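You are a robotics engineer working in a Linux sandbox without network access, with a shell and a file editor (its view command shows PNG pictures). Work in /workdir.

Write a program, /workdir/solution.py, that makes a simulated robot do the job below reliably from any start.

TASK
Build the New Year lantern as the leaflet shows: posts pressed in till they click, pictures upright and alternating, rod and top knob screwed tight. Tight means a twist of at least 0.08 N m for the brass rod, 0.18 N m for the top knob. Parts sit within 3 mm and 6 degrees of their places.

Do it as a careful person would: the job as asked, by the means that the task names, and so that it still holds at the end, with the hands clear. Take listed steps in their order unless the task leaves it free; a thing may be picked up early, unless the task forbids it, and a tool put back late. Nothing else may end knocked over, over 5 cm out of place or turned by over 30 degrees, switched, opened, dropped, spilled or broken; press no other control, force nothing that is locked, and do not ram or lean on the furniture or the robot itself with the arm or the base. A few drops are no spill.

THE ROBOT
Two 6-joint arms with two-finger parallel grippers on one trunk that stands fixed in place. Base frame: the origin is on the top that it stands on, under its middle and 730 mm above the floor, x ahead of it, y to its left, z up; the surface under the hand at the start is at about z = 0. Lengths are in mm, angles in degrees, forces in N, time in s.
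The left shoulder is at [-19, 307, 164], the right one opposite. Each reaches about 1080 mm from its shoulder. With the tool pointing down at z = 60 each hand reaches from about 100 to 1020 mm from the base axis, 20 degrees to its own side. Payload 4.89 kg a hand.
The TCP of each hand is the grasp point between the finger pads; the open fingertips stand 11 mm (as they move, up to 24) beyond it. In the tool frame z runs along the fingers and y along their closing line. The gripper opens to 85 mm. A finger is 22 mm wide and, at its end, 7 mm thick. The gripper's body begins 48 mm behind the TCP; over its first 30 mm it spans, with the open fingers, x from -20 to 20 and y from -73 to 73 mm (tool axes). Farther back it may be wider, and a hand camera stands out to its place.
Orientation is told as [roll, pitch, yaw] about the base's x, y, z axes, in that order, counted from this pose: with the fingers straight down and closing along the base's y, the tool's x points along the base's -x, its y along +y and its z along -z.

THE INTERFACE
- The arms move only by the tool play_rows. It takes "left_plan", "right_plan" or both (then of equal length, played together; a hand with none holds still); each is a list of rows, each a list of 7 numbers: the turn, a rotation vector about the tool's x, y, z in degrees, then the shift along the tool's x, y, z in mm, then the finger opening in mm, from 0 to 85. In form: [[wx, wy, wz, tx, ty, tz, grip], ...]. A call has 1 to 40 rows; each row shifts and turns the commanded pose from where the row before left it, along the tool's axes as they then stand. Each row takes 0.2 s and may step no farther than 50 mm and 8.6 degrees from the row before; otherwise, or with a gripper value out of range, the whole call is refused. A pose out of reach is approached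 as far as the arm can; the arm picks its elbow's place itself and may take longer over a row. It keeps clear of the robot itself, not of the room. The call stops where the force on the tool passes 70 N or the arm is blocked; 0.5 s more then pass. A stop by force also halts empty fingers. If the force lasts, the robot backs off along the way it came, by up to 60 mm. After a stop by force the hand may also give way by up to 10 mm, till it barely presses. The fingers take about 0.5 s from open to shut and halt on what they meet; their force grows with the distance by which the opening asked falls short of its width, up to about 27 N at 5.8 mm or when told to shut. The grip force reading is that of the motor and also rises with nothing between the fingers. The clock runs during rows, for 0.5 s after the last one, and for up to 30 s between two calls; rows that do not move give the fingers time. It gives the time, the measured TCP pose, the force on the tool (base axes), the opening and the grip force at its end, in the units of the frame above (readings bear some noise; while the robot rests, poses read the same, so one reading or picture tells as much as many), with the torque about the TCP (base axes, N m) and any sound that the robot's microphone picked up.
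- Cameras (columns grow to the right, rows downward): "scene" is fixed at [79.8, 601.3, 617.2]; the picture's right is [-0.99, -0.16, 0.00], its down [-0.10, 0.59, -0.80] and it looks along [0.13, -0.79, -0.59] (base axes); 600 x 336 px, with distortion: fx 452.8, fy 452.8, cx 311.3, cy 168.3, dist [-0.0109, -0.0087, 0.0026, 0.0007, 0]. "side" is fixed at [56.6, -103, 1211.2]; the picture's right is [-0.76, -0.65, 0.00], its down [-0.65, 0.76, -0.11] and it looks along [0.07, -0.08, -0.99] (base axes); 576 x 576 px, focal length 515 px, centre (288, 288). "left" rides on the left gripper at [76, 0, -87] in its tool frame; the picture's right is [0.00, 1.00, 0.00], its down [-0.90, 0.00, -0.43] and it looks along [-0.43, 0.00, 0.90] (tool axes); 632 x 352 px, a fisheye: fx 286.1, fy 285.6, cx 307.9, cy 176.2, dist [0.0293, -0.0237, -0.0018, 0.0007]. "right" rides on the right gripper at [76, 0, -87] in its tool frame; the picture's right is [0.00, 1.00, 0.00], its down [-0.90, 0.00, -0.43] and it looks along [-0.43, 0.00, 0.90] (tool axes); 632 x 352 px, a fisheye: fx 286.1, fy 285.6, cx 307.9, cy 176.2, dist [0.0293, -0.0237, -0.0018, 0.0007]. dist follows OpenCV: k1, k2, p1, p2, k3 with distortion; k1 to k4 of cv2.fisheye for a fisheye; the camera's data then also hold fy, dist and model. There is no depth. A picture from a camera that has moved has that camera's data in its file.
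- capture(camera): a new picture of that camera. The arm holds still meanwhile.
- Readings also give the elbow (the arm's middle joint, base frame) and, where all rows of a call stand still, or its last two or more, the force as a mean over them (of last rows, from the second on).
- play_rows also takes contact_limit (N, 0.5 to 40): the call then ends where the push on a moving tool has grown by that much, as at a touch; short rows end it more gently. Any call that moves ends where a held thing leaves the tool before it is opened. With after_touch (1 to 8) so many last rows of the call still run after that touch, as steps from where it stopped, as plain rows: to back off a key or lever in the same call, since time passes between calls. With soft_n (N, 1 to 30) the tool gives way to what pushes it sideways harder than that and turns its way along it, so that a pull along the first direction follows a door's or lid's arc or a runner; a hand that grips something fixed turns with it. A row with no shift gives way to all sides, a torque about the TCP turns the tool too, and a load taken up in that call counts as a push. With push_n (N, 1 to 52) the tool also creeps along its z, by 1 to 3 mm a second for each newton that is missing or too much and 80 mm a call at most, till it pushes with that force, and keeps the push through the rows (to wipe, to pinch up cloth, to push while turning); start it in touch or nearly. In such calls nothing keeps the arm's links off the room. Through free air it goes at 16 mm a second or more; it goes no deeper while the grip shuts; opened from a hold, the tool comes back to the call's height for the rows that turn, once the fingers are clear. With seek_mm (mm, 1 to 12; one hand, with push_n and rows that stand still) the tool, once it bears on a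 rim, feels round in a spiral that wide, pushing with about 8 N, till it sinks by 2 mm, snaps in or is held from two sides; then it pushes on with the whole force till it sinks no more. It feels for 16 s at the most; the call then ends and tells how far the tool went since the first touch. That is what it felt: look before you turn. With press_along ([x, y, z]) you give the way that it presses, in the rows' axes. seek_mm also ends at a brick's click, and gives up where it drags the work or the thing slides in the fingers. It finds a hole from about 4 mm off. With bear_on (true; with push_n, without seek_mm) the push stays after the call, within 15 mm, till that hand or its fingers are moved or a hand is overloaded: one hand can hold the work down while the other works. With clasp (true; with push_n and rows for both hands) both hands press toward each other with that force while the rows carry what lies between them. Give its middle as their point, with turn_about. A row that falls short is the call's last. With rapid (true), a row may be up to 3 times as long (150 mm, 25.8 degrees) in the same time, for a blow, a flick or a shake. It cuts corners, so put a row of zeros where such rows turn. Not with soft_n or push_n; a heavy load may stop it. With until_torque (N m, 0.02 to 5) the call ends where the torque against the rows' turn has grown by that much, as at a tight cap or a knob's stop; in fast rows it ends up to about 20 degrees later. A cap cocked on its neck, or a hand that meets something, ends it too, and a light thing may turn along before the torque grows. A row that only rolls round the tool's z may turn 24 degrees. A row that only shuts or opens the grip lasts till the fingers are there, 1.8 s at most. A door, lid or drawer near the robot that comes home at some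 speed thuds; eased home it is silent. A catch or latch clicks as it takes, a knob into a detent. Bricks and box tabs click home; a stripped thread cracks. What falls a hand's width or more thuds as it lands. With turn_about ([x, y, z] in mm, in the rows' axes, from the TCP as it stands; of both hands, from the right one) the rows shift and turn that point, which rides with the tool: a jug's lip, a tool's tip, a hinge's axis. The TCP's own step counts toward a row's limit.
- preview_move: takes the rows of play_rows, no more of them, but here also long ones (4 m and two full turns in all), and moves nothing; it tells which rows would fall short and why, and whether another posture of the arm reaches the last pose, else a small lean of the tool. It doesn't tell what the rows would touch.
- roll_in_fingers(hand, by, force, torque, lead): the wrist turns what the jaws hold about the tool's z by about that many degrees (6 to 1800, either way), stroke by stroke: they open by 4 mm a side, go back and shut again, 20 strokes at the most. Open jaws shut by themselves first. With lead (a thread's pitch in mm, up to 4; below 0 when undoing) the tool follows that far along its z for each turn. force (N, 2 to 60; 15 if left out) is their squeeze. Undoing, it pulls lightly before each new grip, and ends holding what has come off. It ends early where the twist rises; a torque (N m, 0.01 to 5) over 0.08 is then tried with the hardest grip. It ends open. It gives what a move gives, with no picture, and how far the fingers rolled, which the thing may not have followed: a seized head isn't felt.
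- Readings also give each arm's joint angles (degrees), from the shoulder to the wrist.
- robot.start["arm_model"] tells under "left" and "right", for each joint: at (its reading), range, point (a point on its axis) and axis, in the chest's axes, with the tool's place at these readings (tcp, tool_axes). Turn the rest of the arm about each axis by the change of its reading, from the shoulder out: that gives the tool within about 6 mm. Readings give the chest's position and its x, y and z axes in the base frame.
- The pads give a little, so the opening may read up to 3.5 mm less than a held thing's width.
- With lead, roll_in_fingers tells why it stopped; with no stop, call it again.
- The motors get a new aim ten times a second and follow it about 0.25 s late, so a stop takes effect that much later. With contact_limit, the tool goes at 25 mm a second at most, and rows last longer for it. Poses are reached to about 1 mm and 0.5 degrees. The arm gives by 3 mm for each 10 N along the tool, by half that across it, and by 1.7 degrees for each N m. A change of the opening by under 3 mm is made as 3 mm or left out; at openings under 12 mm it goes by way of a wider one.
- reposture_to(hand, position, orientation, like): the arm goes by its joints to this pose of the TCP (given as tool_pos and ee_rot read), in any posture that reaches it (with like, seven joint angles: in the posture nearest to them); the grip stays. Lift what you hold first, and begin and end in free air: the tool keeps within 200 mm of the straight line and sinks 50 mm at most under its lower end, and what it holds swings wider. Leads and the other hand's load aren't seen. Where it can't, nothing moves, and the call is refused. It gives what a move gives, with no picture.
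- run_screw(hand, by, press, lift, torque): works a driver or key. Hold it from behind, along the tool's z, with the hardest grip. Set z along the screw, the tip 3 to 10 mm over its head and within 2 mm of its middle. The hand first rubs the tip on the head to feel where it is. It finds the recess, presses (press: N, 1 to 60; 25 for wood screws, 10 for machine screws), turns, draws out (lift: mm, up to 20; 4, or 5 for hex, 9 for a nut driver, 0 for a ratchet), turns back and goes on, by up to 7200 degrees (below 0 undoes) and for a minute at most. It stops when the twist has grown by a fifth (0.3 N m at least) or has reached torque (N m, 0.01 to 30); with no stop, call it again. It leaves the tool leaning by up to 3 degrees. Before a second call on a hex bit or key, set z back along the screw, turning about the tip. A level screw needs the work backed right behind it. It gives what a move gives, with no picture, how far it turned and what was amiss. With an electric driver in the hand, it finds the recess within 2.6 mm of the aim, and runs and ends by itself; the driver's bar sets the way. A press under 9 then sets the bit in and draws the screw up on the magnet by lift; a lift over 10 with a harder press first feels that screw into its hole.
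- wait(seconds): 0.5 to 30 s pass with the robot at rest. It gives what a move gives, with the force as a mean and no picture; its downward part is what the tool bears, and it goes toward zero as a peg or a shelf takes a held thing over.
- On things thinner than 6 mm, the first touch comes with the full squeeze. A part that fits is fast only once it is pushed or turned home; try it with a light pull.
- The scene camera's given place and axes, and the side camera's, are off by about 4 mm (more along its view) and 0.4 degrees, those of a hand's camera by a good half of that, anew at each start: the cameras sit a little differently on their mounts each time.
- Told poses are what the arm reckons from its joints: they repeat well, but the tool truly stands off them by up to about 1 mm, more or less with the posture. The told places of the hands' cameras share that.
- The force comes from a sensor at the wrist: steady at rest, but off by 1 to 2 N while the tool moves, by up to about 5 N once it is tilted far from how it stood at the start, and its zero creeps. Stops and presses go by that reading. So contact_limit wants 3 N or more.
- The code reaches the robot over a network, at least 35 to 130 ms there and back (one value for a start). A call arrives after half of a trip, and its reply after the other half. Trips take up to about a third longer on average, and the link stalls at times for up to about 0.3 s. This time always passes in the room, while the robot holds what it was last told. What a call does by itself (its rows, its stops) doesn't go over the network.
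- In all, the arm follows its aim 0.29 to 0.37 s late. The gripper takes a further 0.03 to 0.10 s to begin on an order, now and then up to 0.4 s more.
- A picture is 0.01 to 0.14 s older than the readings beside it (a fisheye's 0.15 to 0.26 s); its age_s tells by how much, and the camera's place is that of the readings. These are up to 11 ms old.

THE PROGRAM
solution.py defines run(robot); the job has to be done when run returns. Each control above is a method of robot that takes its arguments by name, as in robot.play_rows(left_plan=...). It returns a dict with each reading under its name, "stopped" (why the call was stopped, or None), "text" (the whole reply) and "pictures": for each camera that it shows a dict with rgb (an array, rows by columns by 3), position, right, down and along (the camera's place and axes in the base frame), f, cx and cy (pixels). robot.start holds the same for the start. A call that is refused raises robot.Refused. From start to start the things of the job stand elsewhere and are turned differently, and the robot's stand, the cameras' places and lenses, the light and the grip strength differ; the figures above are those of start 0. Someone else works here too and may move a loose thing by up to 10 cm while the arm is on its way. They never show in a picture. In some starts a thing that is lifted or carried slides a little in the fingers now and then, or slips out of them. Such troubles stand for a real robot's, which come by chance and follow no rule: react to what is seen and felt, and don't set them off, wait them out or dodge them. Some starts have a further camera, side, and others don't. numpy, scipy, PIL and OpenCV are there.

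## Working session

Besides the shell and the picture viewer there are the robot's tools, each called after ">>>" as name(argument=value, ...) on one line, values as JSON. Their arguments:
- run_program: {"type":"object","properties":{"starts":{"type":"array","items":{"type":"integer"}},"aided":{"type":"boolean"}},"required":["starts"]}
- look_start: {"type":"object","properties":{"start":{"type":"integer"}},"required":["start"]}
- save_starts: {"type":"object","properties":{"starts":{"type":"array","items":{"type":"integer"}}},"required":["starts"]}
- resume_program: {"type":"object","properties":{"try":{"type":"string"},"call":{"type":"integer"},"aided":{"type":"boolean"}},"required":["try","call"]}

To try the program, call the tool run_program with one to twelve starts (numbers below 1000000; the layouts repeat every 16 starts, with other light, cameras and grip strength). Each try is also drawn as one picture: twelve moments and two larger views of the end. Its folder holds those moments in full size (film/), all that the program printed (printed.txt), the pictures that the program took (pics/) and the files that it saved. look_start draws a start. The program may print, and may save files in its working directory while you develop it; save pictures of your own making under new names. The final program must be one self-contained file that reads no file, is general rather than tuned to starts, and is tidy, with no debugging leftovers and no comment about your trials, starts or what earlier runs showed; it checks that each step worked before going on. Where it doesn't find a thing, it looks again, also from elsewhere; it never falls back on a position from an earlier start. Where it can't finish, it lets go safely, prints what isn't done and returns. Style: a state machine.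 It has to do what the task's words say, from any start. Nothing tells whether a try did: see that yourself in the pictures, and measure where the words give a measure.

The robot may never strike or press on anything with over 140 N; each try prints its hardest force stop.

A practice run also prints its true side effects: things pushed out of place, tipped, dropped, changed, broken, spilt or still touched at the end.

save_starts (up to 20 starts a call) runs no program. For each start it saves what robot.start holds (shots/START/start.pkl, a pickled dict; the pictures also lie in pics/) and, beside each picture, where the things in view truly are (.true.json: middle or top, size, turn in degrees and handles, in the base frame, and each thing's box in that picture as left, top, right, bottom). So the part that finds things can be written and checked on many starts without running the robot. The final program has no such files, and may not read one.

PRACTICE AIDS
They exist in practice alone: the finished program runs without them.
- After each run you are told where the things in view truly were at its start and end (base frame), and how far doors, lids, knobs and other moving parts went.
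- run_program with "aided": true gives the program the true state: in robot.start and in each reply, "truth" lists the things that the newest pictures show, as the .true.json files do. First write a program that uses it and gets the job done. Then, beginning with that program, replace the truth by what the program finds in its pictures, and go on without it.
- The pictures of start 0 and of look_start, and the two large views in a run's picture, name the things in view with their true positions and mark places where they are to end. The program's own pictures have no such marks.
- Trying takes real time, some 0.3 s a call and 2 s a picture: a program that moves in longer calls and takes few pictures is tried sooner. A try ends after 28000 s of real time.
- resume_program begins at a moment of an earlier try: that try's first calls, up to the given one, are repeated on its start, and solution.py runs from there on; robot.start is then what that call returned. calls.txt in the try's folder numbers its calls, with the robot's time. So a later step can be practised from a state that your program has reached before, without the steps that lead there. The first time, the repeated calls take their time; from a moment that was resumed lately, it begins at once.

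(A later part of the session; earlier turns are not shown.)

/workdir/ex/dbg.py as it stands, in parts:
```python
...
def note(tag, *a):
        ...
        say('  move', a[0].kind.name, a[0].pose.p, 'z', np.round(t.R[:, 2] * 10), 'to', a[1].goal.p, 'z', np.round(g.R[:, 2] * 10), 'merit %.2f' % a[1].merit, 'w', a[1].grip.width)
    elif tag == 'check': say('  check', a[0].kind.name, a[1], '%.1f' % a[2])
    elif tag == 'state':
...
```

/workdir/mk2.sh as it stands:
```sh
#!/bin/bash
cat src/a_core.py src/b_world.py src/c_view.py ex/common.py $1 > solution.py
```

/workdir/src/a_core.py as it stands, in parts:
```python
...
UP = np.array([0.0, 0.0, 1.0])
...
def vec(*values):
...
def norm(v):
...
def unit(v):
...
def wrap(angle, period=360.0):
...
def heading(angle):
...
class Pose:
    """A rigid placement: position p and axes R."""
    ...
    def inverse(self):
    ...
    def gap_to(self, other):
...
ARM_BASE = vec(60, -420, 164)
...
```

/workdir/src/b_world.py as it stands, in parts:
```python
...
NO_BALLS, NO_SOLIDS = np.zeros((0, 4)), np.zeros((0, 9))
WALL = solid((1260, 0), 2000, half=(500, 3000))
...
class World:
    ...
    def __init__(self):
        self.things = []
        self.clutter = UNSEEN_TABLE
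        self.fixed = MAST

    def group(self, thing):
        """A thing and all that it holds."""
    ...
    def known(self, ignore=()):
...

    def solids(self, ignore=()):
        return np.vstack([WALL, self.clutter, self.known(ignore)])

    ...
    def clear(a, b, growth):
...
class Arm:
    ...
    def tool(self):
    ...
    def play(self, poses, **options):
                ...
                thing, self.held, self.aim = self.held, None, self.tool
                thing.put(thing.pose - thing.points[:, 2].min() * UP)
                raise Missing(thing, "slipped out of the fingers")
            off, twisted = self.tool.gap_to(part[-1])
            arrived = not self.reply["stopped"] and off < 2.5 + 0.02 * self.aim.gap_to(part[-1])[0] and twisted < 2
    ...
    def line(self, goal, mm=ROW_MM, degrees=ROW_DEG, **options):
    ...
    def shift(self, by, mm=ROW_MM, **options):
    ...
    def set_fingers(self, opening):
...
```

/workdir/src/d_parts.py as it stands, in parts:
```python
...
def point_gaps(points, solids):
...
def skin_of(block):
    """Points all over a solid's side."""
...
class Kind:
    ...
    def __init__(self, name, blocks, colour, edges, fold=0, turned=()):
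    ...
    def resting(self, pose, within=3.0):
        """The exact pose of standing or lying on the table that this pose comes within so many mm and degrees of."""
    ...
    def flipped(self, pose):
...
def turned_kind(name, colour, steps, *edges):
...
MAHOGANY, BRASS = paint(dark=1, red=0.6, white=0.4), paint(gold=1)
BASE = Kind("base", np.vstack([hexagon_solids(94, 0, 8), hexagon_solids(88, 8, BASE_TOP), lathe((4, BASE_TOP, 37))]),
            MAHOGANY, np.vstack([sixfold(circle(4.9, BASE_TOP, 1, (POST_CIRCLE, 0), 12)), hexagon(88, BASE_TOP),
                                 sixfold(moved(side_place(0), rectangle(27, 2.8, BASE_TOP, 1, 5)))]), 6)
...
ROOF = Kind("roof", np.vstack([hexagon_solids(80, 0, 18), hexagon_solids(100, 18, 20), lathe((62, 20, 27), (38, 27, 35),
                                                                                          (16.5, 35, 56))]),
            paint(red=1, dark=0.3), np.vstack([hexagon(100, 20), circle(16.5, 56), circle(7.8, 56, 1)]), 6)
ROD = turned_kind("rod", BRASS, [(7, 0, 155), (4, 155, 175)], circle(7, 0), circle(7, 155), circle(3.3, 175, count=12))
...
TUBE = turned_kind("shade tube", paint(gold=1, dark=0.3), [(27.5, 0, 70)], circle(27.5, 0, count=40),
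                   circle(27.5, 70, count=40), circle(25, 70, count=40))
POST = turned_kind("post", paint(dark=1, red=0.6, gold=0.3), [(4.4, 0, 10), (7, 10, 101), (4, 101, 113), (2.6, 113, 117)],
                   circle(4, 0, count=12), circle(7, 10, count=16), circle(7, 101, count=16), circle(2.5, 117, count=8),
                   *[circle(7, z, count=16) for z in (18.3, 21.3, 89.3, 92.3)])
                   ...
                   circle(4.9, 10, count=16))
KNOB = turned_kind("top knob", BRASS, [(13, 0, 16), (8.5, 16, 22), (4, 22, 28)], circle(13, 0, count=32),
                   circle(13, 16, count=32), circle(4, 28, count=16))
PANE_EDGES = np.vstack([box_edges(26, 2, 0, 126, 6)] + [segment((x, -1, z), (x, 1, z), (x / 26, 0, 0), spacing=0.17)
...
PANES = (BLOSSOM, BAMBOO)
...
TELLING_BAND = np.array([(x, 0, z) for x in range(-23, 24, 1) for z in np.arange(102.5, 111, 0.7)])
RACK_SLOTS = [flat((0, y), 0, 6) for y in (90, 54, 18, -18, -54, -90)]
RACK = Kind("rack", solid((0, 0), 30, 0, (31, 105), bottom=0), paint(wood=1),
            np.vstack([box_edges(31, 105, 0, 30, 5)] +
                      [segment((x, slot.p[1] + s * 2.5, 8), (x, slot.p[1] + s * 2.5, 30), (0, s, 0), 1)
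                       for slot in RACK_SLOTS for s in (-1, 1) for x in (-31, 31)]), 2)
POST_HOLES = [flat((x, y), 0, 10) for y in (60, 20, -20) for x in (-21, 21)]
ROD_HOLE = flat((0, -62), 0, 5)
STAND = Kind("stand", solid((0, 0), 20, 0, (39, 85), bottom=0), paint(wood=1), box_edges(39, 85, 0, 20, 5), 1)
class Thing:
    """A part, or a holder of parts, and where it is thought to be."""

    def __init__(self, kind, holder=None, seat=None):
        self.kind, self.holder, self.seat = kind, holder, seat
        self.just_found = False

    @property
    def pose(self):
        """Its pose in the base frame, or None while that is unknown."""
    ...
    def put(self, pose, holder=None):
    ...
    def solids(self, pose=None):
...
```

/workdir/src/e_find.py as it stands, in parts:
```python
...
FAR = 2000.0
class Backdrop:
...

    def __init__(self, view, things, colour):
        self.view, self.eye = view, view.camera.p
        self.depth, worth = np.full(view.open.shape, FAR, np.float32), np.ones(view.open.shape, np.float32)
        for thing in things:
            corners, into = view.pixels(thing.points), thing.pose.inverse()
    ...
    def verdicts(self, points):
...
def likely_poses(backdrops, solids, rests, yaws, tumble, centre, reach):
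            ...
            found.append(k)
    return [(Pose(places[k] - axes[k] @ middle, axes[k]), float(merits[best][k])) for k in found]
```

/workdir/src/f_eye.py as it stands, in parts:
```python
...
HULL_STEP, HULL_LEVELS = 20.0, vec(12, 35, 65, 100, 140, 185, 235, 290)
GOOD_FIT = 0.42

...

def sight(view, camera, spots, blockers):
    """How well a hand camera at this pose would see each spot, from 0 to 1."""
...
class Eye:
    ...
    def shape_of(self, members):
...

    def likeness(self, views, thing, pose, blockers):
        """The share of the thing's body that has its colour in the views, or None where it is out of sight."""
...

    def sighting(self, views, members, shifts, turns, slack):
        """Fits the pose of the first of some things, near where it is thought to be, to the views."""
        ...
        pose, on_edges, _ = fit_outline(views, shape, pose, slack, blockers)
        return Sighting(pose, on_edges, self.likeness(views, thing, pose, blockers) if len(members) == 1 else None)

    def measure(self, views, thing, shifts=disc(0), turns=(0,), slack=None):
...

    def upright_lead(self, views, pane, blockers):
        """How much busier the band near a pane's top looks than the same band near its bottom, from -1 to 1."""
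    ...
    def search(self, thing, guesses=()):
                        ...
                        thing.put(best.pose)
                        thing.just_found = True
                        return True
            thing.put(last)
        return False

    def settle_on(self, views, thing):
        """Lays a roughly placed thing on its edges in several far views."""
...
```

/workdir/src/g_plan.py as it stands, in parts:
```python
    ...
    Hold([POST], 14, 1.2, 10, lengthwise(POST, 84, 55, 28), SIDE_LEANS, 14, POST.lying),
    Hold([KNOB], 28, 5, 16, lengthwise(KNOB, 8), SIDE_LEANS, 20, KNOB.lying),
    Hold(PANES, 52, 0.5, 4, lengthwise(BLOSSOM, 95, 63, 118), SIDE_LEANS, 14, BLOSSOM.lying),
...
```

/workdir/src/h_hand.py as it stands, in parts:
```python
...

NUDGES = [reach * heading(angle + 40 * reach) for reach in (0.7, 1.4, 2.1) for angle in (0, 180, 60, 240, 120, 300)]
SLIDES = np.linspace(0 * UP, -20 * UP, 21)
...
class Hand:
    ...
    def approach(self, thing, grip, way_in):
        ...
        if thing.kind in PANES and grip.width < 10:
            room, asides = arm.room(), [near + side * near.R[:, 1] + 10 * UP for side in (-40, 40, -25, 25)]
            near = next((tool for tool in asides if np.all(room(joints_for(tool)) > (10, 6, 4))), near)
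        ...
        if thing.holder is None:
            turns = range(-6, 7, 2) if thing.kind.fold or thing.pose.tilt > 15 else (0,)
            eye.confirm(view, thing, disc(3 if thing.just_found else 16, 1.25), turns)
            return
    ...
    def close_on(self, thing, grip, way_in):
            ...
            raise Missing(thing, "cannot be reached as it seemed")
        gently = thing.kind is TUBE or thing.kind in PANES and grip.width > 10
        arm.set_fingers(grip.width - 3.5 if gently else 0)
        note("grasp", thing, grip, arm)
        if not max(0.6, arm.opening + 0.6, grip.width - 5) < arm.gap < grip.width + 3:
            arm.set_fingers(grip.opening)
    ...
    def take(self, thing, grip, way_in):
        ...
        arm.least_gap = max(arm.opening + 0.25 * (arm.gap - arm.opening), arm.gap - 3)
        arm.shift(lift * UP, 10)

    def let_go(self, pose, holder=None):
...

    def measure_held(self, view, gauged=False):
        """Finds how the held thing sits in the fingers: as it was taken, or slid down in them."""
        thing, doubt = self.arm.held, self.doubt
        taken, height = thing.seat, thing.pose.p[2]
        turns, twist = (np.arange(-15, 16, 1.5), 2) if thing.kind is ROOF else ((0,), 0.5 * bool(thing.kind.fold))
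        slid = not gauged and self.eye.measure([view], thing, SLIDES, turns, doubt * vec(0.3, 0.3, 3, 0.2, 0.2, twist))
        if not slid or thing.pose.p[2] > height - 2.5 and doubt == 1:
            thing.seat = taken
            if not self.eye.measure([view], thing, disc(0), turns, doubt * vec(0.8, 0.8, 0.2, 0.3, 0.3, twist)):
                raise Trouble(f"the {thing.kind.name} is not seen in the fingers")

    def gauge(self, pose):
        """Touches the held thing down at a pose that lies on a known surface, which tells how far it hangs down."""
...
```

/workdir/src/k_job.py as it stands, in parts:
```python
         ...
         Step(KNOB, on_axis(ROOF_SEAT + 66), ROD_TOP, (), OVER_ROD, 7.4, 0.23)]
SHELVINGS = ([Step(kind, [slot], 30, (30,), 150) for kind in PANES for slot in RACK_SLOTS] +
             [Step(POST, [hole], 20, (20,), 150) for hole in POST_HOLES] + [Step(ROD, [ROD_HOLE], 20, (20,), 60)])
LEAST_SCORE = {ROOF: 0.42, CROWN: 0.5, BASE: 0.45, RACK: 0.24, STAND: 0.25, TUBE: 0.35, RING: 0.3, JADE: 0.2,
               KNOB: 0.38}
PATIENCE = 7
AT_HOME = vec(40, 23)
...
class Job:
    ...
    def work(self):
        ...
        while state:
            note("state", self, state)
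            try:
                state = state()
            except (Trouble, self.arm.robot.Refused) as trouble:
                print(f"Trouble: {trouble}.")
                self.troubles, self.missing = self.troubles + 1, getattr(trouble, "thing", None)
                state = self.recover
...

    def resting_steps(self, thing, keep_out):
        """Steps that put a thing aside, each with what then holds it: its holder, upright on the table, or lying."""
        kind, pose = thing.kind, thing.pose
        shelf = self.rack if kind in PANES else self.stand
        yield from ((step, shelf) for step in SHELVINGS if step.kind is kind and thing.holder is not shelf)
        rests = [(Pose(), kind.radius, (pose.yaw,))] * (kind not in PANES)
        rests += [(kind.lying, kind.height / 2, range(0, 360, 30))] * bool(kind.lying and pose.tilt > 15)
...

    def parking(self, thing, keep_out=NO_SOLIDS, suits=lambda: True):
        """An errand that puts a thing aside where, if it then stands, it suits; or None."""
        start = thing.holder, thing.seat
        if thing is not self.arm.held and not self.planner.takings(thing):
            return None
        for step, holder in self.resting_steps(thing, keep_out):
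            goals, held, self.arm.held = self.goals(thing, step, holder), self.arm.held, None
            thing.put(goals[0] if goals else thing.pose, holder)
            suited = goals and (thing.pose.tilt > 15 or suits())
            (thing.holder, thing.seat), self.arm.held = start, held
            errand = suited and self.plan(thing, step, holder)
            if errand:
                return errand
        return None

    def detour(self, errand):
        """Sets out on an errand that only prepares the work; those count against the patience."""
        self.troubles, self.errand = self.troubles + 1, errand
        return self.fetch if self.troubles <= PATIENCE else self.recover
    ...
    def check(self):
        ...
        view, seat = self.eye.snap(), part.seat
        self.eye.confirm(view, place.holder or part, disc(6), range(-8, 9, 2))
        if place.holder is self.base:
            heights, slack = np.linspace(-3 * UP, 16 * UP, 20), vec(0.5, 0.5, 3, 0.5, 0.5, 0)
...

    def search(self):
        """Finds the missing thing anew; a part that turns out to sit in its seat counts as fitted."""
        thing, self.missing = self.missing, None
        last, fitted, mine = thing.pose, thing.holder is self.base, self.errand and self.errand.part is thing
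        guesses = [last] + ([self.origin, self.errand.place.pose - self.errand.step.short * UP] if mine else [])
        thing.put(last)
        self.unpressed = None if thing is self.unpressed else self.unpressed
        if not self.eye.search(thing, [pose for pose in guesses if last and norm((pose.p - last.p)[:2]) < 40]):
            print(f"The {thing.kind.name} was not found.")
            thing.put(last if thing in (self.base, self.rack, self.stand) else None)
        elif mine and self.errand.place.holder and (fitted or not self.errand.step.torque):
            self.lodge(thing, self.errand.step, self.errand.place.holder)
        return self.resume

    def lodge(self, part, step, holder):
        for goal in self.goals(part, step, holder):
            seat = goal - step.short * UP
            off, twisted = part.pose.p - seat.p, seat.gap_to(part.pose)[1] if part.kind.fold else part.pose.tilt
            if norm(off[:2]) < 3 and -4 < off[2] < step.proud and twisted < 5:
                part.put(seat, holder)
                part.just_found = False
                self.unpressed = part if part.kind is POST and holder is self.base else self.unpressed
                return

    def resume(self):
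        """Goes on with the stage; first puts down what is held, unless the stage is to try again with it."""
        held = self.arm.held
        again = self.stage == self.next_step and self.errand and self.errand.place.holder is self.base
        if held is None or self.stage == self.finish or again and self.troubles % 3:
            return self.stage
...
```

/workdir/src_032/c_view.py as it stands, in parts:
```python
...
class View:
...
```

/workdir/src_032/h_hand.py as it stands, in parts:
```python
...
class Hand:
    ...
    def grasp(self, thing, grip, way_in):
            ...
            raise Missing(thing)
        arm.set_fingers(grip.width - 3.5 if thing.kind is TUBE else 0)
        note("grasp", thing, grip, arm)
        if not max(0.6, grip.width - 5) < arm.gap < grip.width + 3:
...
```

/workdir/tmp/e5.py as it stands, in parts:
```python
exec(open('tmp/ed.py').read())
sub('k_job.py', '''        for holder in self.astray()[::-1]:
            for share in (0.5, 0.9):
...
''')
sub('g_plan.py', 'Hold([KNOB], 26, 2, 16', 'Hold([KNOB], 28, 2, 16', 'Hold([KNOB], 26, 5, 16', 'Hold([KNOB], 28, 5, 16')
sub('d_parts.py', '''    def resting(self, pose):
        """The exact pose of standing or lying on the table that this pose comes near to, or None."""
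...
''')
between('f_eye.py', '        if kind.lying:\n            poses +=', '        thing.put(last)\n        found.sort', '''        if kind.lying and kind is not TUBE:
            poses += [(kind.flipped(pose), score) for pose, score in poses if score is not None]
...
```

```bash
cd /workdir; cp -r src src_034; cat > tmp/e6.py <<'E'
exec(open('tmp/ed.py').read())
# ---- parts
sub('d_parts.py',
'''KNOB = turned_kind("top knob", BRASS, [(13, 0, 16), (8.5, 16, 22), (4, 22, 28)], circle(13, 0, count=32),
                   circle(13, 16, count=32), circle(4, 28, count=16))''',
'''KNOB = turned_kind("top knob", BRASS, [(13.7, 0, 16), (8.5, 16, 22), (4, 22, 28)], circle(13.7, 0, count=32),
                   circle(13.7, 16, count=32), circle(4, 28, count=16), circle(4.6, 0, 1, count=16))''',
'''RACK_SLOTS =''',
'''# A post's top pin is longer than its foot, so the first points lie within it and the second ones beyond it.
PIN_TIP, PAST_FOOT = np.outer(np.arange(112.5, 116), UP), np.outer(np.arange(-5.0, -1.5), UP)
RACK_SLOTS =''',
'''        self.just_found = False
''','''        self.just_found, self.haunts = False, NO_SOLIDS
''',
'''    """A part, or a holder of parts, and where it is thought to be."""''',
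'''    """A part, or a holder of parts, and where it is thought to be. While it is missing, the arm shuns its haunts."""''')
sub('b_world.py',
'''        return np.vstack([WALL, self.clutter, self.known(ignore)])''',
'''        return np.vstack([WALL, self.clutter, self.known(ignore)] + [thing.haunts for thing in self.things])''',
'''                thing.put(thing.pose - thing.points[:, 2].min() * UP)
''','''                thing.put(thing.pose - thing.points[:, 2].min() * UP)
                self.set_fingers(self.grip.opening)
''')
# ---- finding
sub('e_find.py',
'''    def __init__(self, view, things, colour):
        self.view, self.eye = view, view.camera.p
        self.depth, worth = np.full(view.open.shape, FAR, np.float32), np.ones(view.open.shape, np.float32)
''','''    def __init__(self, view, things, clutter, colour):
        self.view, self.eye = view, view.camera.p
        self.depth, worth = np.full(view.open.shape, FAR, np.float32), np.ones(view.open.shape, np.float32)
        for corners in clutter:
            cv2.fillConvexPoly(worth, cv2.convexHull(view.pixels(corners).astype(np.int32)), 0.4)
''',
'''    return [(Pose(places[k] - axes[k] @ middle, axes[k]), float(merits[best][k])) for k in found]''',
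'''    return [Pose(places[k] - axes[k] @ middle, axes[k]) for k in found]''')
between('f_eye.py','GOOD_FIT = 0.42','def sight(','''GOOD_FIT = 0.45

# A fitted pose, the share of the outline that lies on edges there, the share of the body that has the right colour,
# and whether that is enough to believe it.
Sighting = collections.namedtuple("Sighting", "pose on_edges tone good")


def convincing(kind, on_edges, tone):
    if kind in (RACK, STAND):
        return on_edges > 0.34
    if tone is None:
        return on_edges > GOOD_FIT
    return tone > 0.1 and on_edges > max(0.15 if kind is POST else 0.3, 0.62 - 0.55 * tone)


def likeness(views, points, colour, blockers):
    """The share of the points that have this colour in the views, or None where they are out of sight."""
    shares = vec([], *[sample(view.colours, view.pixels(points))[in_sight(view, points, blockers)] @ colour
                       for view in views])
    return float(np.minimum(shares, 1).mean()) if len(shares) > 3 else None


def upright_lead(views, thing, blockers):
    """How much more a pane or a post looks right way round at its pose than the other way, from -1 to 1."""
    if thing.kind is POST:
        tip, past = (likeness(views, thing.pose(points), POST.colour, blockers) for points in (PIN_TIP, PAST_FOOT))
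        return (0.5 if tip is None else tip) - (0.5 if past is None else past)
    if thing.kind not in PANES:
        return 0.0
    busy = []
    for band in (TELLING_BAND, 2 * thing.kind.middle - TELLING_BAND):
        spreads = []
        for view in views:
            side = thing.pose.R[:, 1] @ unit(view.camera.p - thing.pose(thing.kind.middle))
            points = thing.pose(band + (0, math.copysign(2, side), 0))
            points = points[in_sight(view, points, blockers)]
            if abs(side) > 0.3 and len(points) > 0.4 * len(band):
                spreads.append(norm(sample(view.tones, view.pixels(points)).std(0)))
        busy.append(np.median(spreads) if spreads else 0.025)
    return (busy[0] - busy[1]) / sum(busy)


''')
between('f_eye.py','    def likeness(self, views','    def sighting(','')
sub('f_eye.py','''        return Sighting(pose, on_edges, self.likeness(views, thing, pose, blockers) if len(members) == 1 else None)
''','''        tone = likeness(views, pose(thing.kind.core), thing.kind.colour, blockers) if len(members) == 1 else None
        return Sighting(pose, on_edges, tone, convincing(thing.kind, on_edges, tone))
''')
between('f_eye.py','    def upright_lead(self','    def settle_on(','''    def fits(self, views, members, start):
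        """Sightings of some things near a rough pose: resting on the table, if that is close, and as they seem."""
        thing, kind = members[0], members[0].kind
        thing.put(kind.flipped(start) if kind is TUBE and start.tilt > 90 else start)
        turns = range(-30, 30, 3) if kind.fold == 6 else range(-6, 7, 2)
        free = self.sighting(views, members, disc(8, 1.3), turns, vec(6, 6, 6, 6, 6, 6 * bool(kind.fold))).pose
        rest = kind.resting(free, 10)
        for variant in [rest] * bool(rest) + [free] * (not kind.resting(free)):
            thing.put(variant)
            yield self.sighting(views, members, disc(4 * (variant is rest)), (0,), thing.slack), variant is rest

    def candidates(self, views, thing, centre, reach, guesses):
        """Sightings of a thing, however it lies, within reach of the centre; the most convincing first."""
        kind, members, last = thing.kind, self.world.group(thing), thing.pose
        others = [other for other in self.world.things if other.pose and other not in members]
        thing.put(Pose())
        coloured = [member for member in members if member.kind not in (RACK, STAND)] or members
        colour = np.max([member.kind.colour for member in coloured], 0)
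        clutter = [skin_of(vec(block[:7], 0, block[8])) for block in self.world.clutter[:-1]]
        backdrops = [Backdrop(view, others, clutter, colour) for view in views]
        body = np.vstack([member.pose(member.kind.core) for member in coloured])
        if kind in (RACK, STAND) or len(members) > 1:
            drawn = [Pose()], last.yaw + vec(-28, 28) * (kind is not BASE), 0
        else:
            drawn = [Pose(), kind.lying or Pose()], (0, 360), 90 if kind.lying else 15
        poses = likely_poses(backdrops, np.vstack([member.solids() for member in coloured]), *drawn, centre, reach)
        poses += [kind.flipped(pose) for pose in poses if kind.lying and kind is not TUBE]
        found, around = [], self.world.known(members)
        for start in poses + guesses:
            for seen, rests in self.fits(views, members, start):
                thing.put(seen.pose)
                verdict, shown = sum(backdrop.verdicts(seen.pose(body)) for backdrop in backdrops).mean(1)
                gap = point_gaps(thing.points, around).min()
                sunk = max(0, -gap - 3) * (rests or start not in guesses)
                doubt = 0.03 * sunk + 0.2 * (gap > 10 and not rests) + 0.5 * (seen.pose.tilt > 135)
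                lead = upright_lead(views, thing, self.blockers(members, views))
                found.append((seen.on_edges + 0.8 * verdict / (shown + 0.3) + 0.3 * lead - doubt, seen))
        thing.put(last)
        found.sort(key=lambda pair: -pair[0])
        note("candidates", thing, centre, reach, guesses, views, found)
        return [seen for _, seen in found]

    def search(self, thing, guesses):
        """Finds a thing anew, near where it was last or else anywhere on the table; tells whether it did."""
        kind, last, seen = thing.kind, thing.pose, np.zeros(len(TABLE_SPOTS))
        centre = (last(kind.middle) if last else ARM_BASE) * (1, 1, 0)
        sides, views = ((0, 1, 0), (110, 1, -15), (220, 1, 0)), []
        thing.haunts = np.vstack([thing.haunts, *map(thing.solids, guesses)])
        for reach in (230, 450, FAR) if last else (FAR, FAR):
            near = np.linalg.norm(TABLE_SPOTS - centre, axis=1) < reach
            views += self.look_about(centre, 380, sides) if reach < 300 else self.look_round(5, seen, None, near + 0.02)
            leads = []
            for far in self.candidates(views, thing, centre, reach, guesses) if views else ():
                if all(norm(far.pose(kind.middle) - other.pose(kind.middle)) > 40 for other in leads):
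                    leads += [far] * (far.tone is None or far.tone > 0.2)
            thing.haunts = np.vstack([thing.haunts] + [thing.solids(far.pose) for far in leads[:3]])
            for far in leads[:2]:
                middle = far.pose(kind.middle)
                thing.put(far.pose)
                close = self.look_about(middle, 200 + kind.radius, sides)
                near_by = [far.pose] + [guess for guess in guesses if norm(guess(kind.middle) - middle) < 60]
                best = self.candidates(close, thing, middle, 40, near_by)[0] if len(close) > 1 else far
                if best.good and best.on_edges > 0.4:
                    thing.put(best.pose)
                    thing.just_found, thing.haunts = True, NO_SOLIDS
                    return True
            thing.put(last)
        return False

''')
# ---- planning
sub('g_plan.py','''    Hold([KNOB], 28, 5, 16, lengthwise(KNOB, 8), SIDE_LEANS, 20, KNOB.lying),''',
'''    Hold([KNOB], 28, 2, 18, lengthwise(KNOB, 18, 8), SIDE_LEANS, 20, KNOB.lying),''')
# ---- hand
sub('h_hand.py',
'''NUDGES = [reach * heading(angle + 40 * reach) for reach in (0.7, 1.4, 2.1) for angle in (0, 180, 60, 240, 120, 300)]''',
'''NUDGES = [reach * heading(40 * reach + 360 * k / count)
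          for reach, count in ((0.7, 6), (1.4, 6), (2.2, 9), (3.1, 12)) for k in range(count)]''',
'''for side in (-40, 40, -25, 25)]''','''for side in (-62, 62, -40, 40, -25, 25)]''',
'''            turns = range(-6, 7, 2) if thing.kind.fold or thing.pose.tilt > 15 else (0,)
''','''            turns = range(-6, 7, 2) if (thing.kind.fold or thing.pose.tilt > 15) and not thing.just_found else (0,)
''',
'''        gently = thing.kind is TUBE or thing.kind in PANES and grip.width > 10
        arm.set_fingers(grip.width - 3.5 if gently else 0)
''','''        arm.set_fingers(grip.width - 3.5 if thing.kind is TUBE else 0)
''',
'''max(0.6, arm.opening + 0.6, grip.width - 5)''','''max(arm.opening + 0.6, 0.85 * grip.width - 2)''',
'''        arm.shift(lift * UP, 10)
''','''        lifted = arm.aim + lift * UP
        if not arm.line(lifted, 10):
            arm.line(lifted + 20 * UP, 10)
''')
between('h_hand.py','    def measure_held(','    def gauge(','''    def measure_held(self, view, gauged=False):
        """Finds how the held thing sits in the fingers; where the view doesn't tell, it sits as it was taken."""
        thing, doubt = self.arm.held, self.doubt
        taken, height = thing.seat, thing.pose.p[2]
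        turns, twist = (np.arange(-15, 16, 1.5), 2) if thing.kind is ROOF else ((0,), 0.5 * bool(thing.kind.fold))
        slides = SLIDES if doubt == 1 else disc(20, 1.5)[:, :2] @ self.arm.tool.R[:, ::2].T
        slid = not gauged and self.eye.measure([view], thing, slides, turns, doubt * vec(0.3, 0.3, 3, 0.2, 0.2, twist))
        if not slid or thing.pose.p[2] > height - 2.5 and doubt == 1:
            thing.seat = taken
            self.eye.measure([view], thing, disc(0), turns, doubt * vec(0.8, 0.8, 0.2, 0.3, 0.3, twist))

''')
# ---- job
sub('k_job.py',
'''SHELVINGS = ([Step(kind, [slot], 30, (30,), 150) for kind in PANES for slot in RACK_SLOTS] +
             [Step(POST, [hole], 20, (20,), 150) for hole in POST_HOLES] + [Step(ROD, [ROD_HOLE], 20, (20,), 60)])''',
'''SHELVINGS = [*[Step(kind, [slot], 30, (30,), 150, proud=8) for kind in PANES for slot in RACK_SLOTS],
             *[Step(POST, [hole], 20, (20,), 150, proud=8) for hole in POST_HOLES],
             Step(ROD, [ROD_HOLE], 20, (20,), 60, proud=8)]''',
'PATIENCE = 7','PATIENCE = 12',
'''            except (Trouble, self.arm.robot.Refused) as trouble:
                print(f"Trouble: {trouble}.")
''','''            except Exception as trouble:
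                print(f"Trouble: {trouble}.")
                note("trouble", trouble)
''',
'''        shelf = self.rack if kind in PANES else self.stand
        yield from ((step, shelf) for step in SHELVINGS if step.kind is kind and thing.holder is not shelf)
''','''        yield from ((step, shelf) for step, shelf in self.shelvings(kind) if thing.holder is not shelf)
''',
'''    def resting_steps(self''','''    def shelvings(self, kind):
        return [(step, self.rack if kind in PANES else self.stand) for step in SHELVINGS if step.kind is kind]

    def resting_steps(self''',
'''        self.eye.confirm(view, place.holder or part, disc(6), range(-8, 9, 2))
''','''        self.eye.confirm(view, place.holder or part, disc(8, 1.2), range(-30, 30, 2) if step.torque else range(-8, 9, 2))
''')
between('k_job.py','    def parking(self','    def detour(','''    def parking(self, thing, keep_out=NO_SOLIDS, suits=lambda: True):
        """An errand that puts a thing aside where it suits, or lays it where it can be stood up from; or None."""
        start, held = (thing.holder, thing.seat), self.arm.held
        if thing is not held and not self.planner.takings(thing):
            return None
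        options = list(self.resting_steps(thing, keep_out))
        standing = [(step, holder) for step, holder in options if step.seats[0].tilt < 15]
        for step, holder in options:
            goals, self.arm.held = self.goals(thing, step, holder), None
            thing.put(goals[0] if goals else thing.pose, holder)
            suited = goals and (suits() or thing.pose.tilt > 15 and any(self.moves(thing, *way) for way in standing[:6]))
            (thing.holder, thing.seat), self.arm.held = start, held
            errand = suited and self.plan(thing, step, holder)
            if errand:
                return errand
        return None

''')
between('k_job.py','    def search(self):','    def resume(','''    def search(self):
        """Finds the missing thing anew; a part that turns out to sit in a seat counts as put there."""
        thing, errand, self.missing = self.missing, self.errand, None
        last, seatings, guesses = thing.pose, self.shelvings(thing.kind), [thing.pose]
        if errand and errand.part is thing:
            guesses += [self.origin, errand.place.pose - errand.step.short * UP]
            if errand.place.holder and (thing.holder is self.base or not errand.step.torque):
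                seatings.append((errand.step, errand.place.holder))
        thing.put(last)
        self.unpressed = None if thing is self.unpressed else self.unpressed
        if self.eye.search(thing, [pose for pose in guesses if last and pose and norm((pose.p - last.p)[:2]) < 40]):
            self.lodge(thing, seatings)
        else:
            print(f"The {thing.kind.name} was not found.")
            thing.put(last if thing in (self.base, self.rack, self.stand) else None)
        return self.resume

    def lodge(self, part, seatings):
        for step, holder in seatings:
            for seat in (goal - step.short * UP for goal in self.goals(part, step, holder)):
                x, y, z = seat.inverse()(part.pose.p)
                twisted = seat.gap_to(part.pose)[1] if part.kind.fold else part.pose.tilt
                if abs(x) < (15 if holder is self.rack else 3) and abs(y) < 3 and -12 < z < step.proud and twisted < 5:
                    part.put(seat if holder is self.base else part.pose - z * UP, holder)
                    part.just_found = holder is not self.base
                    self.unpressed = part if part.kind is POST and holder is self.base else self.unpressed
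                    return

''')
E
python tmp/e6.py; python - <<'E'
p='/workdir/ex/dbg.py'; s=open(p).read()
s=s.replace("    elif tag == 'check':","    elif tag == 'trouble':\n        if not isinstance(a[0], Trouble): print(''.join(traceback.format_exception(a[0])))\n    elif tag == 'check':")
open(p,'w').write(s)
E
head -20 tmp/sv2.py; grep -n "GOOD_FIT" src/*.py
```

```text
exec(open('/workdir/tmp/dev.py').read())
import glob
def survey(s): return pickle.load(open(sorted(glob.glob(f'/workdir/runs/*_start{s}/survey.pkl'))[-1],'rb'))
if __name__=='__main__':
  ims=[]
  for s in range(16):
    P=survey(s)
    # median orthomosaic
    st=[]
    gx=np.arange(400,-1200,-4.); gy=np.arange(760,-120,-4.)
    Q=np.stack(np.broadcast_arrays(gy[:,None],gx[None,:],5.),-1)
    for p in P:
        if p['hand']!='right': continue
        v=View(p,Pose(*p['tool'])); v.hide(np.vstack([PEDESTAL,arm_balls(chain(p['q'])[0])[:-5]]))
        uv=v.pixels(Q); im=sample(v.rgb,uv).astype(float); im[~v.shows(uv)]=np.nan; st.append(im)
    m=np.nan_to_num(np.nanmedian(st,0)).astype(np.uint8)[...,::-1].copy(); cv2.putText(m,str(s),(3,14),0,0.5,(255,255,255)); ims.append(m)
  show(ims,1600)
src/f_eye.py:7:GOOD_FIT = 0.45
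src/f_eye.py:18:        return on_edges > GOOD_FIT
src/f_eye.py:294:        if on_edges < GOOD_FIT:
```

```bash
cd /workdir; cat > tmp/e7.py <<'E'
exec(open('tmp/ed.py').read())
sub('d_parts.py','''        self.just_found, self.haunts = False, NO_SOLIDS
''','''        self.just_found = False
''',''' While it is missing, the arm shuns its haunts."""''','"""')
sub('b_world.py','''        return np.vstack([WALL, self.clutter, self.known(ignore)] + [thing.haunts for thing in self.things])''',
'''        return np.vstack([WALL, self.clutter, self.known(ignore), *self.haunts])''',
'''        self.things = []
''','''        self.things = []
        self.haunts = []  # solids for the places where a thing that is being searched for may be
''',
'''    def solids(self, ignore=()):''','''    def haunt(self, thing, poses):
        for pose in poses:
            thing.put(pose)
            self.haunts += [member.solids() for member in self.group(thing)]

    def solids(self, ignore=()):''')
sub('f_eye.py','''        thing.haunts = np.vstack([thing.haunts, *map(thing.solids, guesses)])
        for reach in (230, 450, FAR) if last else (FAR, FAR):
''','''        self.world.haunt(thing, guesses)
        for reach in (230, 450, FAR) if last else (FAR, FAR):
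            thing.put(last)
''','''            thing.haunts = np.vstack([thing.haunts] + [thing.solids(far.pose) for far in leads[:3]])
''','''            self.world.haunt(thing, [far.pose for far in leads[:3]])
''','''                    thing.just_found, thing.haunts = True, NO_SOLIDS
                    return True
            thing.put(last)
        return False''','''                    thing.just_found = True
                    return True
        return False''')
sub('k_job.py','''            note("state", self, state)
''','''            note("state", self, state)
            self.world.haunts.clear()
''')
E
python tmp/e7.py; cat tmp/dev.py | head -20; cat > tmp/cands.py <<'E'
import sys
args=sys.argv[1:]; sys.argv=['x']
exec(open('/workdir/tmp/rr.py').read())
NAMES = {'base': 'lantern base', 'crown': 'lantern crown', 'roof': 'lantern roof', 'rod': 'brass rod', 'post': 'lantern post'}
np.set_printoptions(precision=1,suppress=True,linewidth=200)
def err(kind,pose,truth):
    c=pose(kind.middle); T=[t for t in truth if t['name']==NAMES.get(kind.name,kind.name)]
    if not T: return '?'
    t=min(T,key=lambda t:norm(vec(t['centre'])-c)); per=360/kind.fold if kind.fold else 0
    return f"d{norm(c-t['centre']):.0f} t{pose.tilt:.0f}/{t['tilt']}"+(f" y{wrap(pose.yaw-t['yaw'],per):.0f}" if per else '')
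for a in args:
    r,*ns=a.split(':'); r=r if '_' in r else '034_start'+r
    C=[x for x in recs(r) if x['state']=='cand']
    C=[x for x in C if x['calls'] in map(int,ns)] if ns else C[:8]
    for x in C:
        job=restore(x); th=job.world.things[x['what']]
        views=[recview(r,v) for v in x['views']]; LOG.clear(); t0=time.time()
        job.eye.candidates(views,th,x['centre'],x['reach'],[Pose(*g) for g in x['guesses']])
        found=LOG[-1][-1]
        old=x['found'][0]
        print(f"{r[9:]}:{x['calls']} {th.kind.name[:7]} R{x['reach']:.0f} old[{err(th.kind,Pose(*old[1]),x['truth'])}]",' | '.join(f"{m:.2f} q{s.on_edges:.2f} {err(th.kind,s.pose,x['truth'])}" for m,s in found[:3]),f"{time.time()-t0:.0f}s",flush=True)
E
export OMP_NUM_THREADS=1; (python tmp/cands.py 0 1 5 6 7 > tmp/o1.txt 2>&1 & python tmp/cands.py 8 10 11 13 14 15 > tmp/o2.txt 2>&1; wait); cat tmp/o1.txt tmp/o2.txt | cut -c1-170
```

```text
import pickle,sys
import glob
for f in sorted(glob.glob('/workdir/src/[a-z]_*.py')): exec(compile(open(f).read(),f,'exec'))
def load(path):
    P=pickle.load(open(path,'rb')); return {k:View(p,Pose(*p['tool'])) for k,p in P.items()}
def plane_img(v,c,ex,ey,xr,yr,res,grid=10,gam=0.7,label=''):
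    gx=np.arange(xr[0],xr[1],res); gy=np.arange(yr[1],yr[0],-res)
    Q=vec(c)+gx[None,:,None]*ex+gy[:,None,None]*ey; uv=v.pixels(Q).astype(np.float32)
    im=cv2.remap(v.rgb,uv[...,0],uv[...,1],cv2.INTER_CUBIC)[...,::-1]; im=(255*(im/255.)**gam).astype(np.uint8).copy()
    if grid:
      for x in range(int(math.ceil(xr[0]/grid))*grid,xr[1],grid):
        for y in range(int(math.ceil(yr[0]/grid))*grid,yr[1],grid):
            cv2.circle(im,(int(round((x-xr[0])/res)),int(round((yr[1]-y)/res))),1 if x==0 or y==0 else 0,(255,255,0),-1)
    cv2.putText(im,label,(3,14),0,0.5,(255,255,255)); return im
def profile(v,xy,xr,zr,res,**k):
    d=unit(vec(xy[:2],0)-vec(v.camera.p[:2],0)); return plane_img(v,vec(xy[:2],0),np.cross(d,UP),UP,xr,zr,res,**k)
def top(v,xy,z,h,res,**k): return plane_img(v,vec(xy[:2],z),vec(0,-1,0),vec(1,0,0),(-h,h),(-h,h),res,**k)
def tile(ims,W=1500):
    rows=[[]]
    for i in ims:
0:421 top kno R230 old[?] 1.08 q0.54 ? | 0.93 q0.60 ? | 0.86 q0.44 ? 1s
0:427 top kno R40 old[?] 1.20 q0.55 ? | 1.19 q0.54 ? | 1.05 q0.65 ? 1s
1:310 bamboo  R230 old[d1 t87/93 y-27] 1.00 q0.68 d6 t103/93 y-20 | 0.99 q0.67 d6 t78/93 y-20 | 0.47 q0.48 d53 t47/93 y-5 2s
1:316 bamboo  R40 old[d44 t159/93 y-2] 1.26 q0.88 d1 t87/93 y6 | 0.73 q0.56 d11 t90/93 y-4 | 0.63 q0.45 d19 t83/93 y-2 1s
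1:330 bamboo  R230 old[d7 t73/93 y-3] 0.89 q0.52 d10 t67/93 y-20 | 0.75 q0.55 d9 t114/93 y-19 | 0.66 q0.59 d3 t79/93 y-3 2s
1:336 bamboo  R40 old[d17 t87/93 y8] 0.94 q0.59 d17 t73/93 y-2 | 0.92 q0.59 d18 t108/93 y-3 | 0.90 q0.52 d2 t79/93 y-1 2s
5:96 light r R230 old[d0 t0/0] 1.47 q0.87 d0 t0/0 | 1.44 q0.86 d0 t0/0 | 0.73 q0.15 d158 t0/0 1s
5:102 light r R40 old[d0 t0/0] 1.59 q0.94 d0 t0/0 | 1.57 q0.91 d0 t0/0 | 1.56 q0.92 d0 t0/0 1s
5:206 post R230 old[d14 t179/1] 1.17 q0.78 d7 t1/1 | 0.96 q0.75 d11 t0/1 | 0.95 q0.74 d11 t0/1 2s
5:212 post R40 old[d13 t179/1] 0.95 q0.77 d16 t0/1 | 0.94 q0.77 d1 t1/1 | 0.80 q0.77 d11 t0/1 1s
5:254 post R230 old[d217 t0/174] 0.87 q0.73 d164 t90/174 | 0.83 q0.63 d4 t2/174 | 0.83 q0.63 d4 t2/174 2s
5:260 post R40 old[d216 t0/174] 1.30 q0.76 d6 t4/174 | 1.30 q0.76 d6 t4/174 | 1.11 q0.59 d14 t0/174 1s
5:266 post R40 old[d6 t2/174] 0.93 q0.57 d6 t2/174 | 0.92 q0.56 d6 t2/174 | 0.92 q0.56 d6 t2/174 2s
5:296 post R230 old[d15 t90/73] 1.33 q0.80 d1 t74/73 | 0.87 q0.61 d15 t90/73 | 0.85 q0.62 d9 t86/73 2s
6:290 blossom R230 old[d6 t0/0 y-1] 1.41 q0.95 d1 t0/0 y-1 | 1.36 q0.91 d13 t0/0 y-1 | 1.32 q0.90 d6 t0/0 y-1 2s
6:296 blossom R40 old[d1 t0/0 y0] 1.38 q0.89 d1 t1/0 y1 | 1.38 q0.88 d1 t1/0 y1 | 1.38 q0.88 d1 t1/0 y1 1s
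6:373 bamboo  R230 old[d4 t179/0 y-1] 0.95 q0.85 d4 t1/0 y-1 | 0.94 q0.85 d4 t1/0 y-1 | 0.89 q0.85 d4 t1/0 y-1 1s
6:379 bamboo  R40 old[d6 t0/0 y2] 1.34 q0.74 d11 t0/0 y2 | 1.34 q0.74 d10 t0/0 y2 | 1.04 q0.74 d6 t0/0 y2 1s
6:443 roof R230 old[d23 t0/0 y0] 0.55 q0.23 d49 t0/0 y-1 | 0.54 q0.18 d44 t0/0 y16 | 0.49 q0.18 d50 t0/0 y1 2s
6:449 roof R40 old[d31 t0/0 y0] 0.88 q0.33 d10 t0/0 y0 | 0.76 q0.25 d25 t0/0 y1 | 0.65 q0.18 d34 t0/0 y0 2s
6:455 roof R40 old[d24 t0/0 y1] 0.70 q0.24 d24 t0/0 y1 | 0.49 q0.21 d53 t0/0 y16 | 0.47 q0.11 d42 t0/0 y-16 2s
6:465 roof R450 old[d1 t0/0 y0] 0.84 q0.30 d22 t0/0 y1 | 0.82 q0.26 d25 t0/0 y1 | 0.73 q0.26 d32 t0/0 y1 5s
7:142 shade t R230 old[d1 t90/90] 1.52 q0.81 d1 t90/90 | 0.97 q0.30 d11 t0/90 | 0.87 q0.21 d9 t0/90 1s
7:148 shade t R40 old[d1 t90/90] 1.60 q0.88 d1 t90/90 | 1.55 q0.82 d1 t90/90 | 1.55 q0.82 d1 t90/90 1s
7:176 shade t R230 old[d222 t90/134] 0.92 q0.21 d222 t90/134 | 0.82 q0.11 d206 t90/134 | 0.81 q0.11 d212 t90/134 1s
7:182 shade t R40 old[d11 t87/134] 0.66 q0.11 d88 t90/134 | 0.62 q0.08 d85 t0/134 | 0.62 q0.08 d86 t0/134 1s
7:188 shade t R40 old[d43 t72/134] 0.74 q0.14 d89 t90/134 | 0.61 q0.21 d71 t77/134 | 0.56 q0.06 d85 t0/134 1s
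7:198 shade t R450 old[d619 t90/83] 0.91 q0.21 d612 t90/83 | 0.90 q0.43 d674 t86/83 | 0.83 q0.31 d379 t92/83 3s
7:204 shade t R40 old[d750 t90/90] 0.86 q0.16 d750 t90/90 | 0.76 q0.12 d751 t90/90 | 0.75 q0.12 d755 t90/90 1s
7:210 shade t R40 old[d752 t90/90] 0.81 q0.17 d752 t90/90 | 0.80 q0.12 d744 t90/90 | 0.65 q0.16 d748 t91/90 1s
8:165 post R230 old[d43 t1/0] 0.96 q0.62 d43 t0/0 | 0.93 q0.60 d44 t1/0 | 0.93 q0.59 d44 t1/0 1s
8:171 post R40 old[d45 t0/0] 1.14 q0.60 d45 t0/0 | 1.11 q0.63 d45 t0/0 | 1.10 q0.63 d45 t0/0 1s
8:360 rack R230 old[?] 0.86 q0.52 ? | 0.86 q0.52 ? 1s
8:366 rack R40 old[?] 0.87 q0.51 ? | 0.87 q0.51 ? | 0.86 q0.51 ? 1s
8:401 bamboo  R230 old[d8 t169/2 y10] 1.14 q0.84 d2 t1/2 y-4 | 0.97 q0.81 d6 t0/2 y-4 | 0.97 q0.81 d6 t0/2 y-4 1s
8:407 bamboo  R40 old[d2 t178/2 y0] 1.29 q0.85 d2 t2/2 y0 | 1.29 q0.85 d2 t2/2 y0 | 1.15 q0.86 d2 t2/2 y0 1s
8:421 bamboo  R230 old[d2 t3/3 y-0] 1.05 q0.84 d2 t3/3 y-0 | 0.75 q0.48 d7 t0/3 y-0 | 0.69 q0.73 d7 t0/2 y1 1s
8:427 bamboo  R40 old[d1 t3/3 y0] 1.26 q0.75 d1 t3/3 y0 | 0.84 q0.42 d6 t0/3 y2 | 0.84 q0.41 d6 t0/3 y2 1s
10:94 rod R230 old[d1 t0/0] 0.83 q0.78 d1 t0/0 | 0.83 q0.78 d1 t0/0 | 0.53 q0.67 d244 t90/0 2s
10:100 rod R40 old[d118 t94/0] 0.73 q0.74 d2 t0/0 | 0.73 q0.74 d2 t0/0 | 0.72 q0.73 d2 t0/0 1s
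10:111 rod R40 old[d43 t24/5] 0.52 q0.53 d48 t8/5 | 0.46 q0.46 d53 t23/5 | 0.34 q0.43 d47 t124/5 2s
10:126 rod R230 old[d113 t95/0] 0.32 q0.58 d109 t90/0 | 0.19 q0.45 d112 t90/0 | 0.17 q0.38 d19 t1/0 2s
10:135 rod R40 old[d82 t13/0] 0.50 q0.53 d80 t35/0 | 0.38 q0.43 d36 t1/0 | 0.33 q0.49 d53 t4/0 2s
10:145 rod R450 old[d133 t107/0] 0.32 q0.54 d121 t97/0 | 0.19 q0.44 d145 t113/0 | 0.12 q0.37 d38 t1/0 4s
10:155 rod R40 old[d35 t35/21] 0.75 q0.54 d49 t35/21 | 0.64 q0.62 d35 t35/21 | 0.42 q0.64 d129 t90/21 2s
10:171 rod R230 old[d239 t84/0] 0.76 q0.65 d258 t103/0 | 0.51 q0.67 d118 t97/0 | 0.44 q0.65 d113 t97/0 2s
11:76 rod R230 old[d5 t0/0] 1.18 q0.85 d10 t2/0 | 1.15 q0.88 d5 t0/0 | 1.14 q0.88 d5 t0/0 1s
11:82 rod R40 old[d7 t180/0] 1.25 q0.84 d5 t0/0 | 1.25 q0.83 d5 t0/0 | 1.25 q0.82 d5 t0/0 1s
13:96 light r R230 old[d1 t0/0] 1.51 q0.87 d1 t0/0 | 1.51 q0.87 d1 t0/0 | 1.49 q0.85 d1 t0/0 1s
13:102 light r R40 old[d1 t0/0] 1.57 q0.91 d1 t0/0 | 1.56 q0.90 d1 t0/0 | 1.51 q0.90 d1 t0/0 1s
13:159 shade t R230 old[d1 t90/90] 1.53 q0.80 d1 t90/90 | 0.89 q0.26 d12 t0/90 | 0.63 q0.23 d13 t3/90 1s
13:165 shade t R40 old[d1 t90/90] 1.60 q0.88 d1 t90/90 | 1.59 q0.87 d1 t90/90 | -0.14 q0.05 d61 t0/90 1s
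13:321 crown R230 old[d1 t0/0 y-0] 1.36 q0.80 d1 t0/0 y-1 | 1.36 q0.80 d1 t0/0 y-0 | 1.36 q0.80 d1 t0/0 y-0 3s
13:327 crown R40 old[d0 t0/0 y-0] 1.35 q0.83 d0 t0/0 y-0 | 1.35 q0.83 d0 t0/0 y-0 | 1.35 q0.83 d0 t0/0 y-0 3s
13:446 roof R230 old[d0 t0/0 y-0] 1.38 q0.93 d0 t0/0 y-0 | 1.37 q0.93 d0 t0/0 y-0 | 0.59 q0.22 d35 t0/0 y0 2s
13:452 roof R40 old[d0 t0/0 y-0] 1.43 q0.93 d0 t0/0 y-0 | 1.43 q0.93 d0 t0/0 y-0 | 1.43 q0.93 d0 t0/0 y-0 2s
14:57 base R230 old[d3 t0/0 y1] 1.00 q0.47 d4 t0/0 y-0 | 0.90 q0.37 d3 t0/0 y1 | 0.89 q0.36 d3 t0/0 y1 2s
14:63 base R40 old[d3 t0/0 y-1] 0.97 q0.47 d4 t0/0 y-0 | 0.96 q0.46 d4 t0/0 y-0 | 0.81 q0.51 d5 t4/0 y-0 3s
14:69 base R40 old[d3 t0/0 y0] 0.88 q0.38 d2 t0/0 y1 | 0.77 q0.47 d4 t1/0 y-0 | 0.52 q0.24 d18 t24/0 y-9 2s
14:79 base R450 old[d3 t0/0 y-1] 1.11 q0.53 d3 t0/0 y-1 | 1.11 q0.53 d3 t0/0 y-1 | 1.11 q0.53 d3 t0/0 y-1 6s
14:85 base R40 old[d3 t0/0 y-0] 1.00 q0.49 d4 t0/0 y-0 | 1.00 q0.48 d3 t0/0 y-0 | 1.00 q0.48 d3 t0/0 y-0 3s
14:140 base R230 old[d1 t0/0 y-20] 1.44 q0.85 d1 t0/0 y0 | 1.44 q0.85 d1 t0/0 y0 1s
14:146 base R40 old[d1 t0/0 y17] 1.38 q0.79 d1 t0/0 y0 | 1.38 q0.79 d1 t0/0 y0 | 1.38 q0.79 d1 t0/0 y0 2s
14:156 base R450 old[d1 t0/0 y-28] 1.49 q0.85 d1 t0/0 y0 | 1.49 q0.85 d1 t0/0 y0 4s
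15:82 light r R230 old[d1 t0/0] 1.48 q0.89 d1 t0/0 | 1.48 q0.88 d1 t0/0 | 0.59 q0.15 d184 t0/0 1s
15:88 light r R40 old[d1 t0/0] 1.45 q0.81 d1 t0/0 | 1.44 q0.82 d1 t0/0 | 1.42 q0.79 d1 t0/0 1s
15:199 post R230 old[d166 t90/0] 1.62 q0.82 d166 t90/0 | 1.62 q0.82 d166 t90/0 | 1.43 q0.59 d165 t90/0 2s
15:207 post R40 old[d166 t90/0] 1.56 q0.75 d166 t90/0 | 1.56 q0.75 d166 t90/0 | 1.56 q0.75 d166 t90/0 2s
15:251 post R230 old[d107 t0/0] 0.76 q0.65 d104 t93/0 | 0.70 q0.57 d233 t96/90 | 0.64 q0.46 d69 t3/0 2s
15:258 post R40 old[d113 t0/0] 0.78 q0.57 d106 t90/0 | 0.63 q0.47 d113 t0/0 | 0.61 q0.44 d113 t0/0 1s
15:264 post R40 old[d37 t0/0] 0.69 q0.39 d37 t0/0 | 0.65 q0.58 d39 t91/90 | 0.63 q0.61 d42 t90/90 2s
15:274 post R450 old[d339 t90/90] 0.68 q0.83 d328 t90/90 | 0.39 q0.63 d346 t90/90 | 0.02 q0.53 d352 t90/90 4s
```

```bash
cd /workdir; cat > tmp/cv.py <<'E'
import sys
args=sys.argv[1:]; sys.argv=['x']
exec(open('/workdir/tmp/rr.py').read())
ims=[]
for a in args:
    r,*ns=a.split(':'); r=r if '_' in r else '034_start'+r
    for x in [x for x in recs(r) if x['state']=='cand' and x['calls'] in map(int,ns)]:
        job=restore(x); th=job.world.things[x['what']]
        views=[recview(r,v) for v in x['views']]
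        best=job.eye.candidates(views,th,x['centre'],x['reach'],[Pose(*g) for g in x['guesses']])[0]
        for v in views[:3]:
            im=v.rgb[...,::-1].copy()
            o=moved(best.pose,job.eye.shape_of(job.world.group(th))(best.pose.inverse()(v.camera.p)))
            for p in v.pixels(o[:,:3]): cv2.circle(im,tuple(int(round(c)) for c in p),0,(0,255,0),-1)
            ims.append(im[:,50:580])
show(ims,1600)
E
python tmp/cv.py 6:443:449 1:330:336
```

```text
(no output)
```

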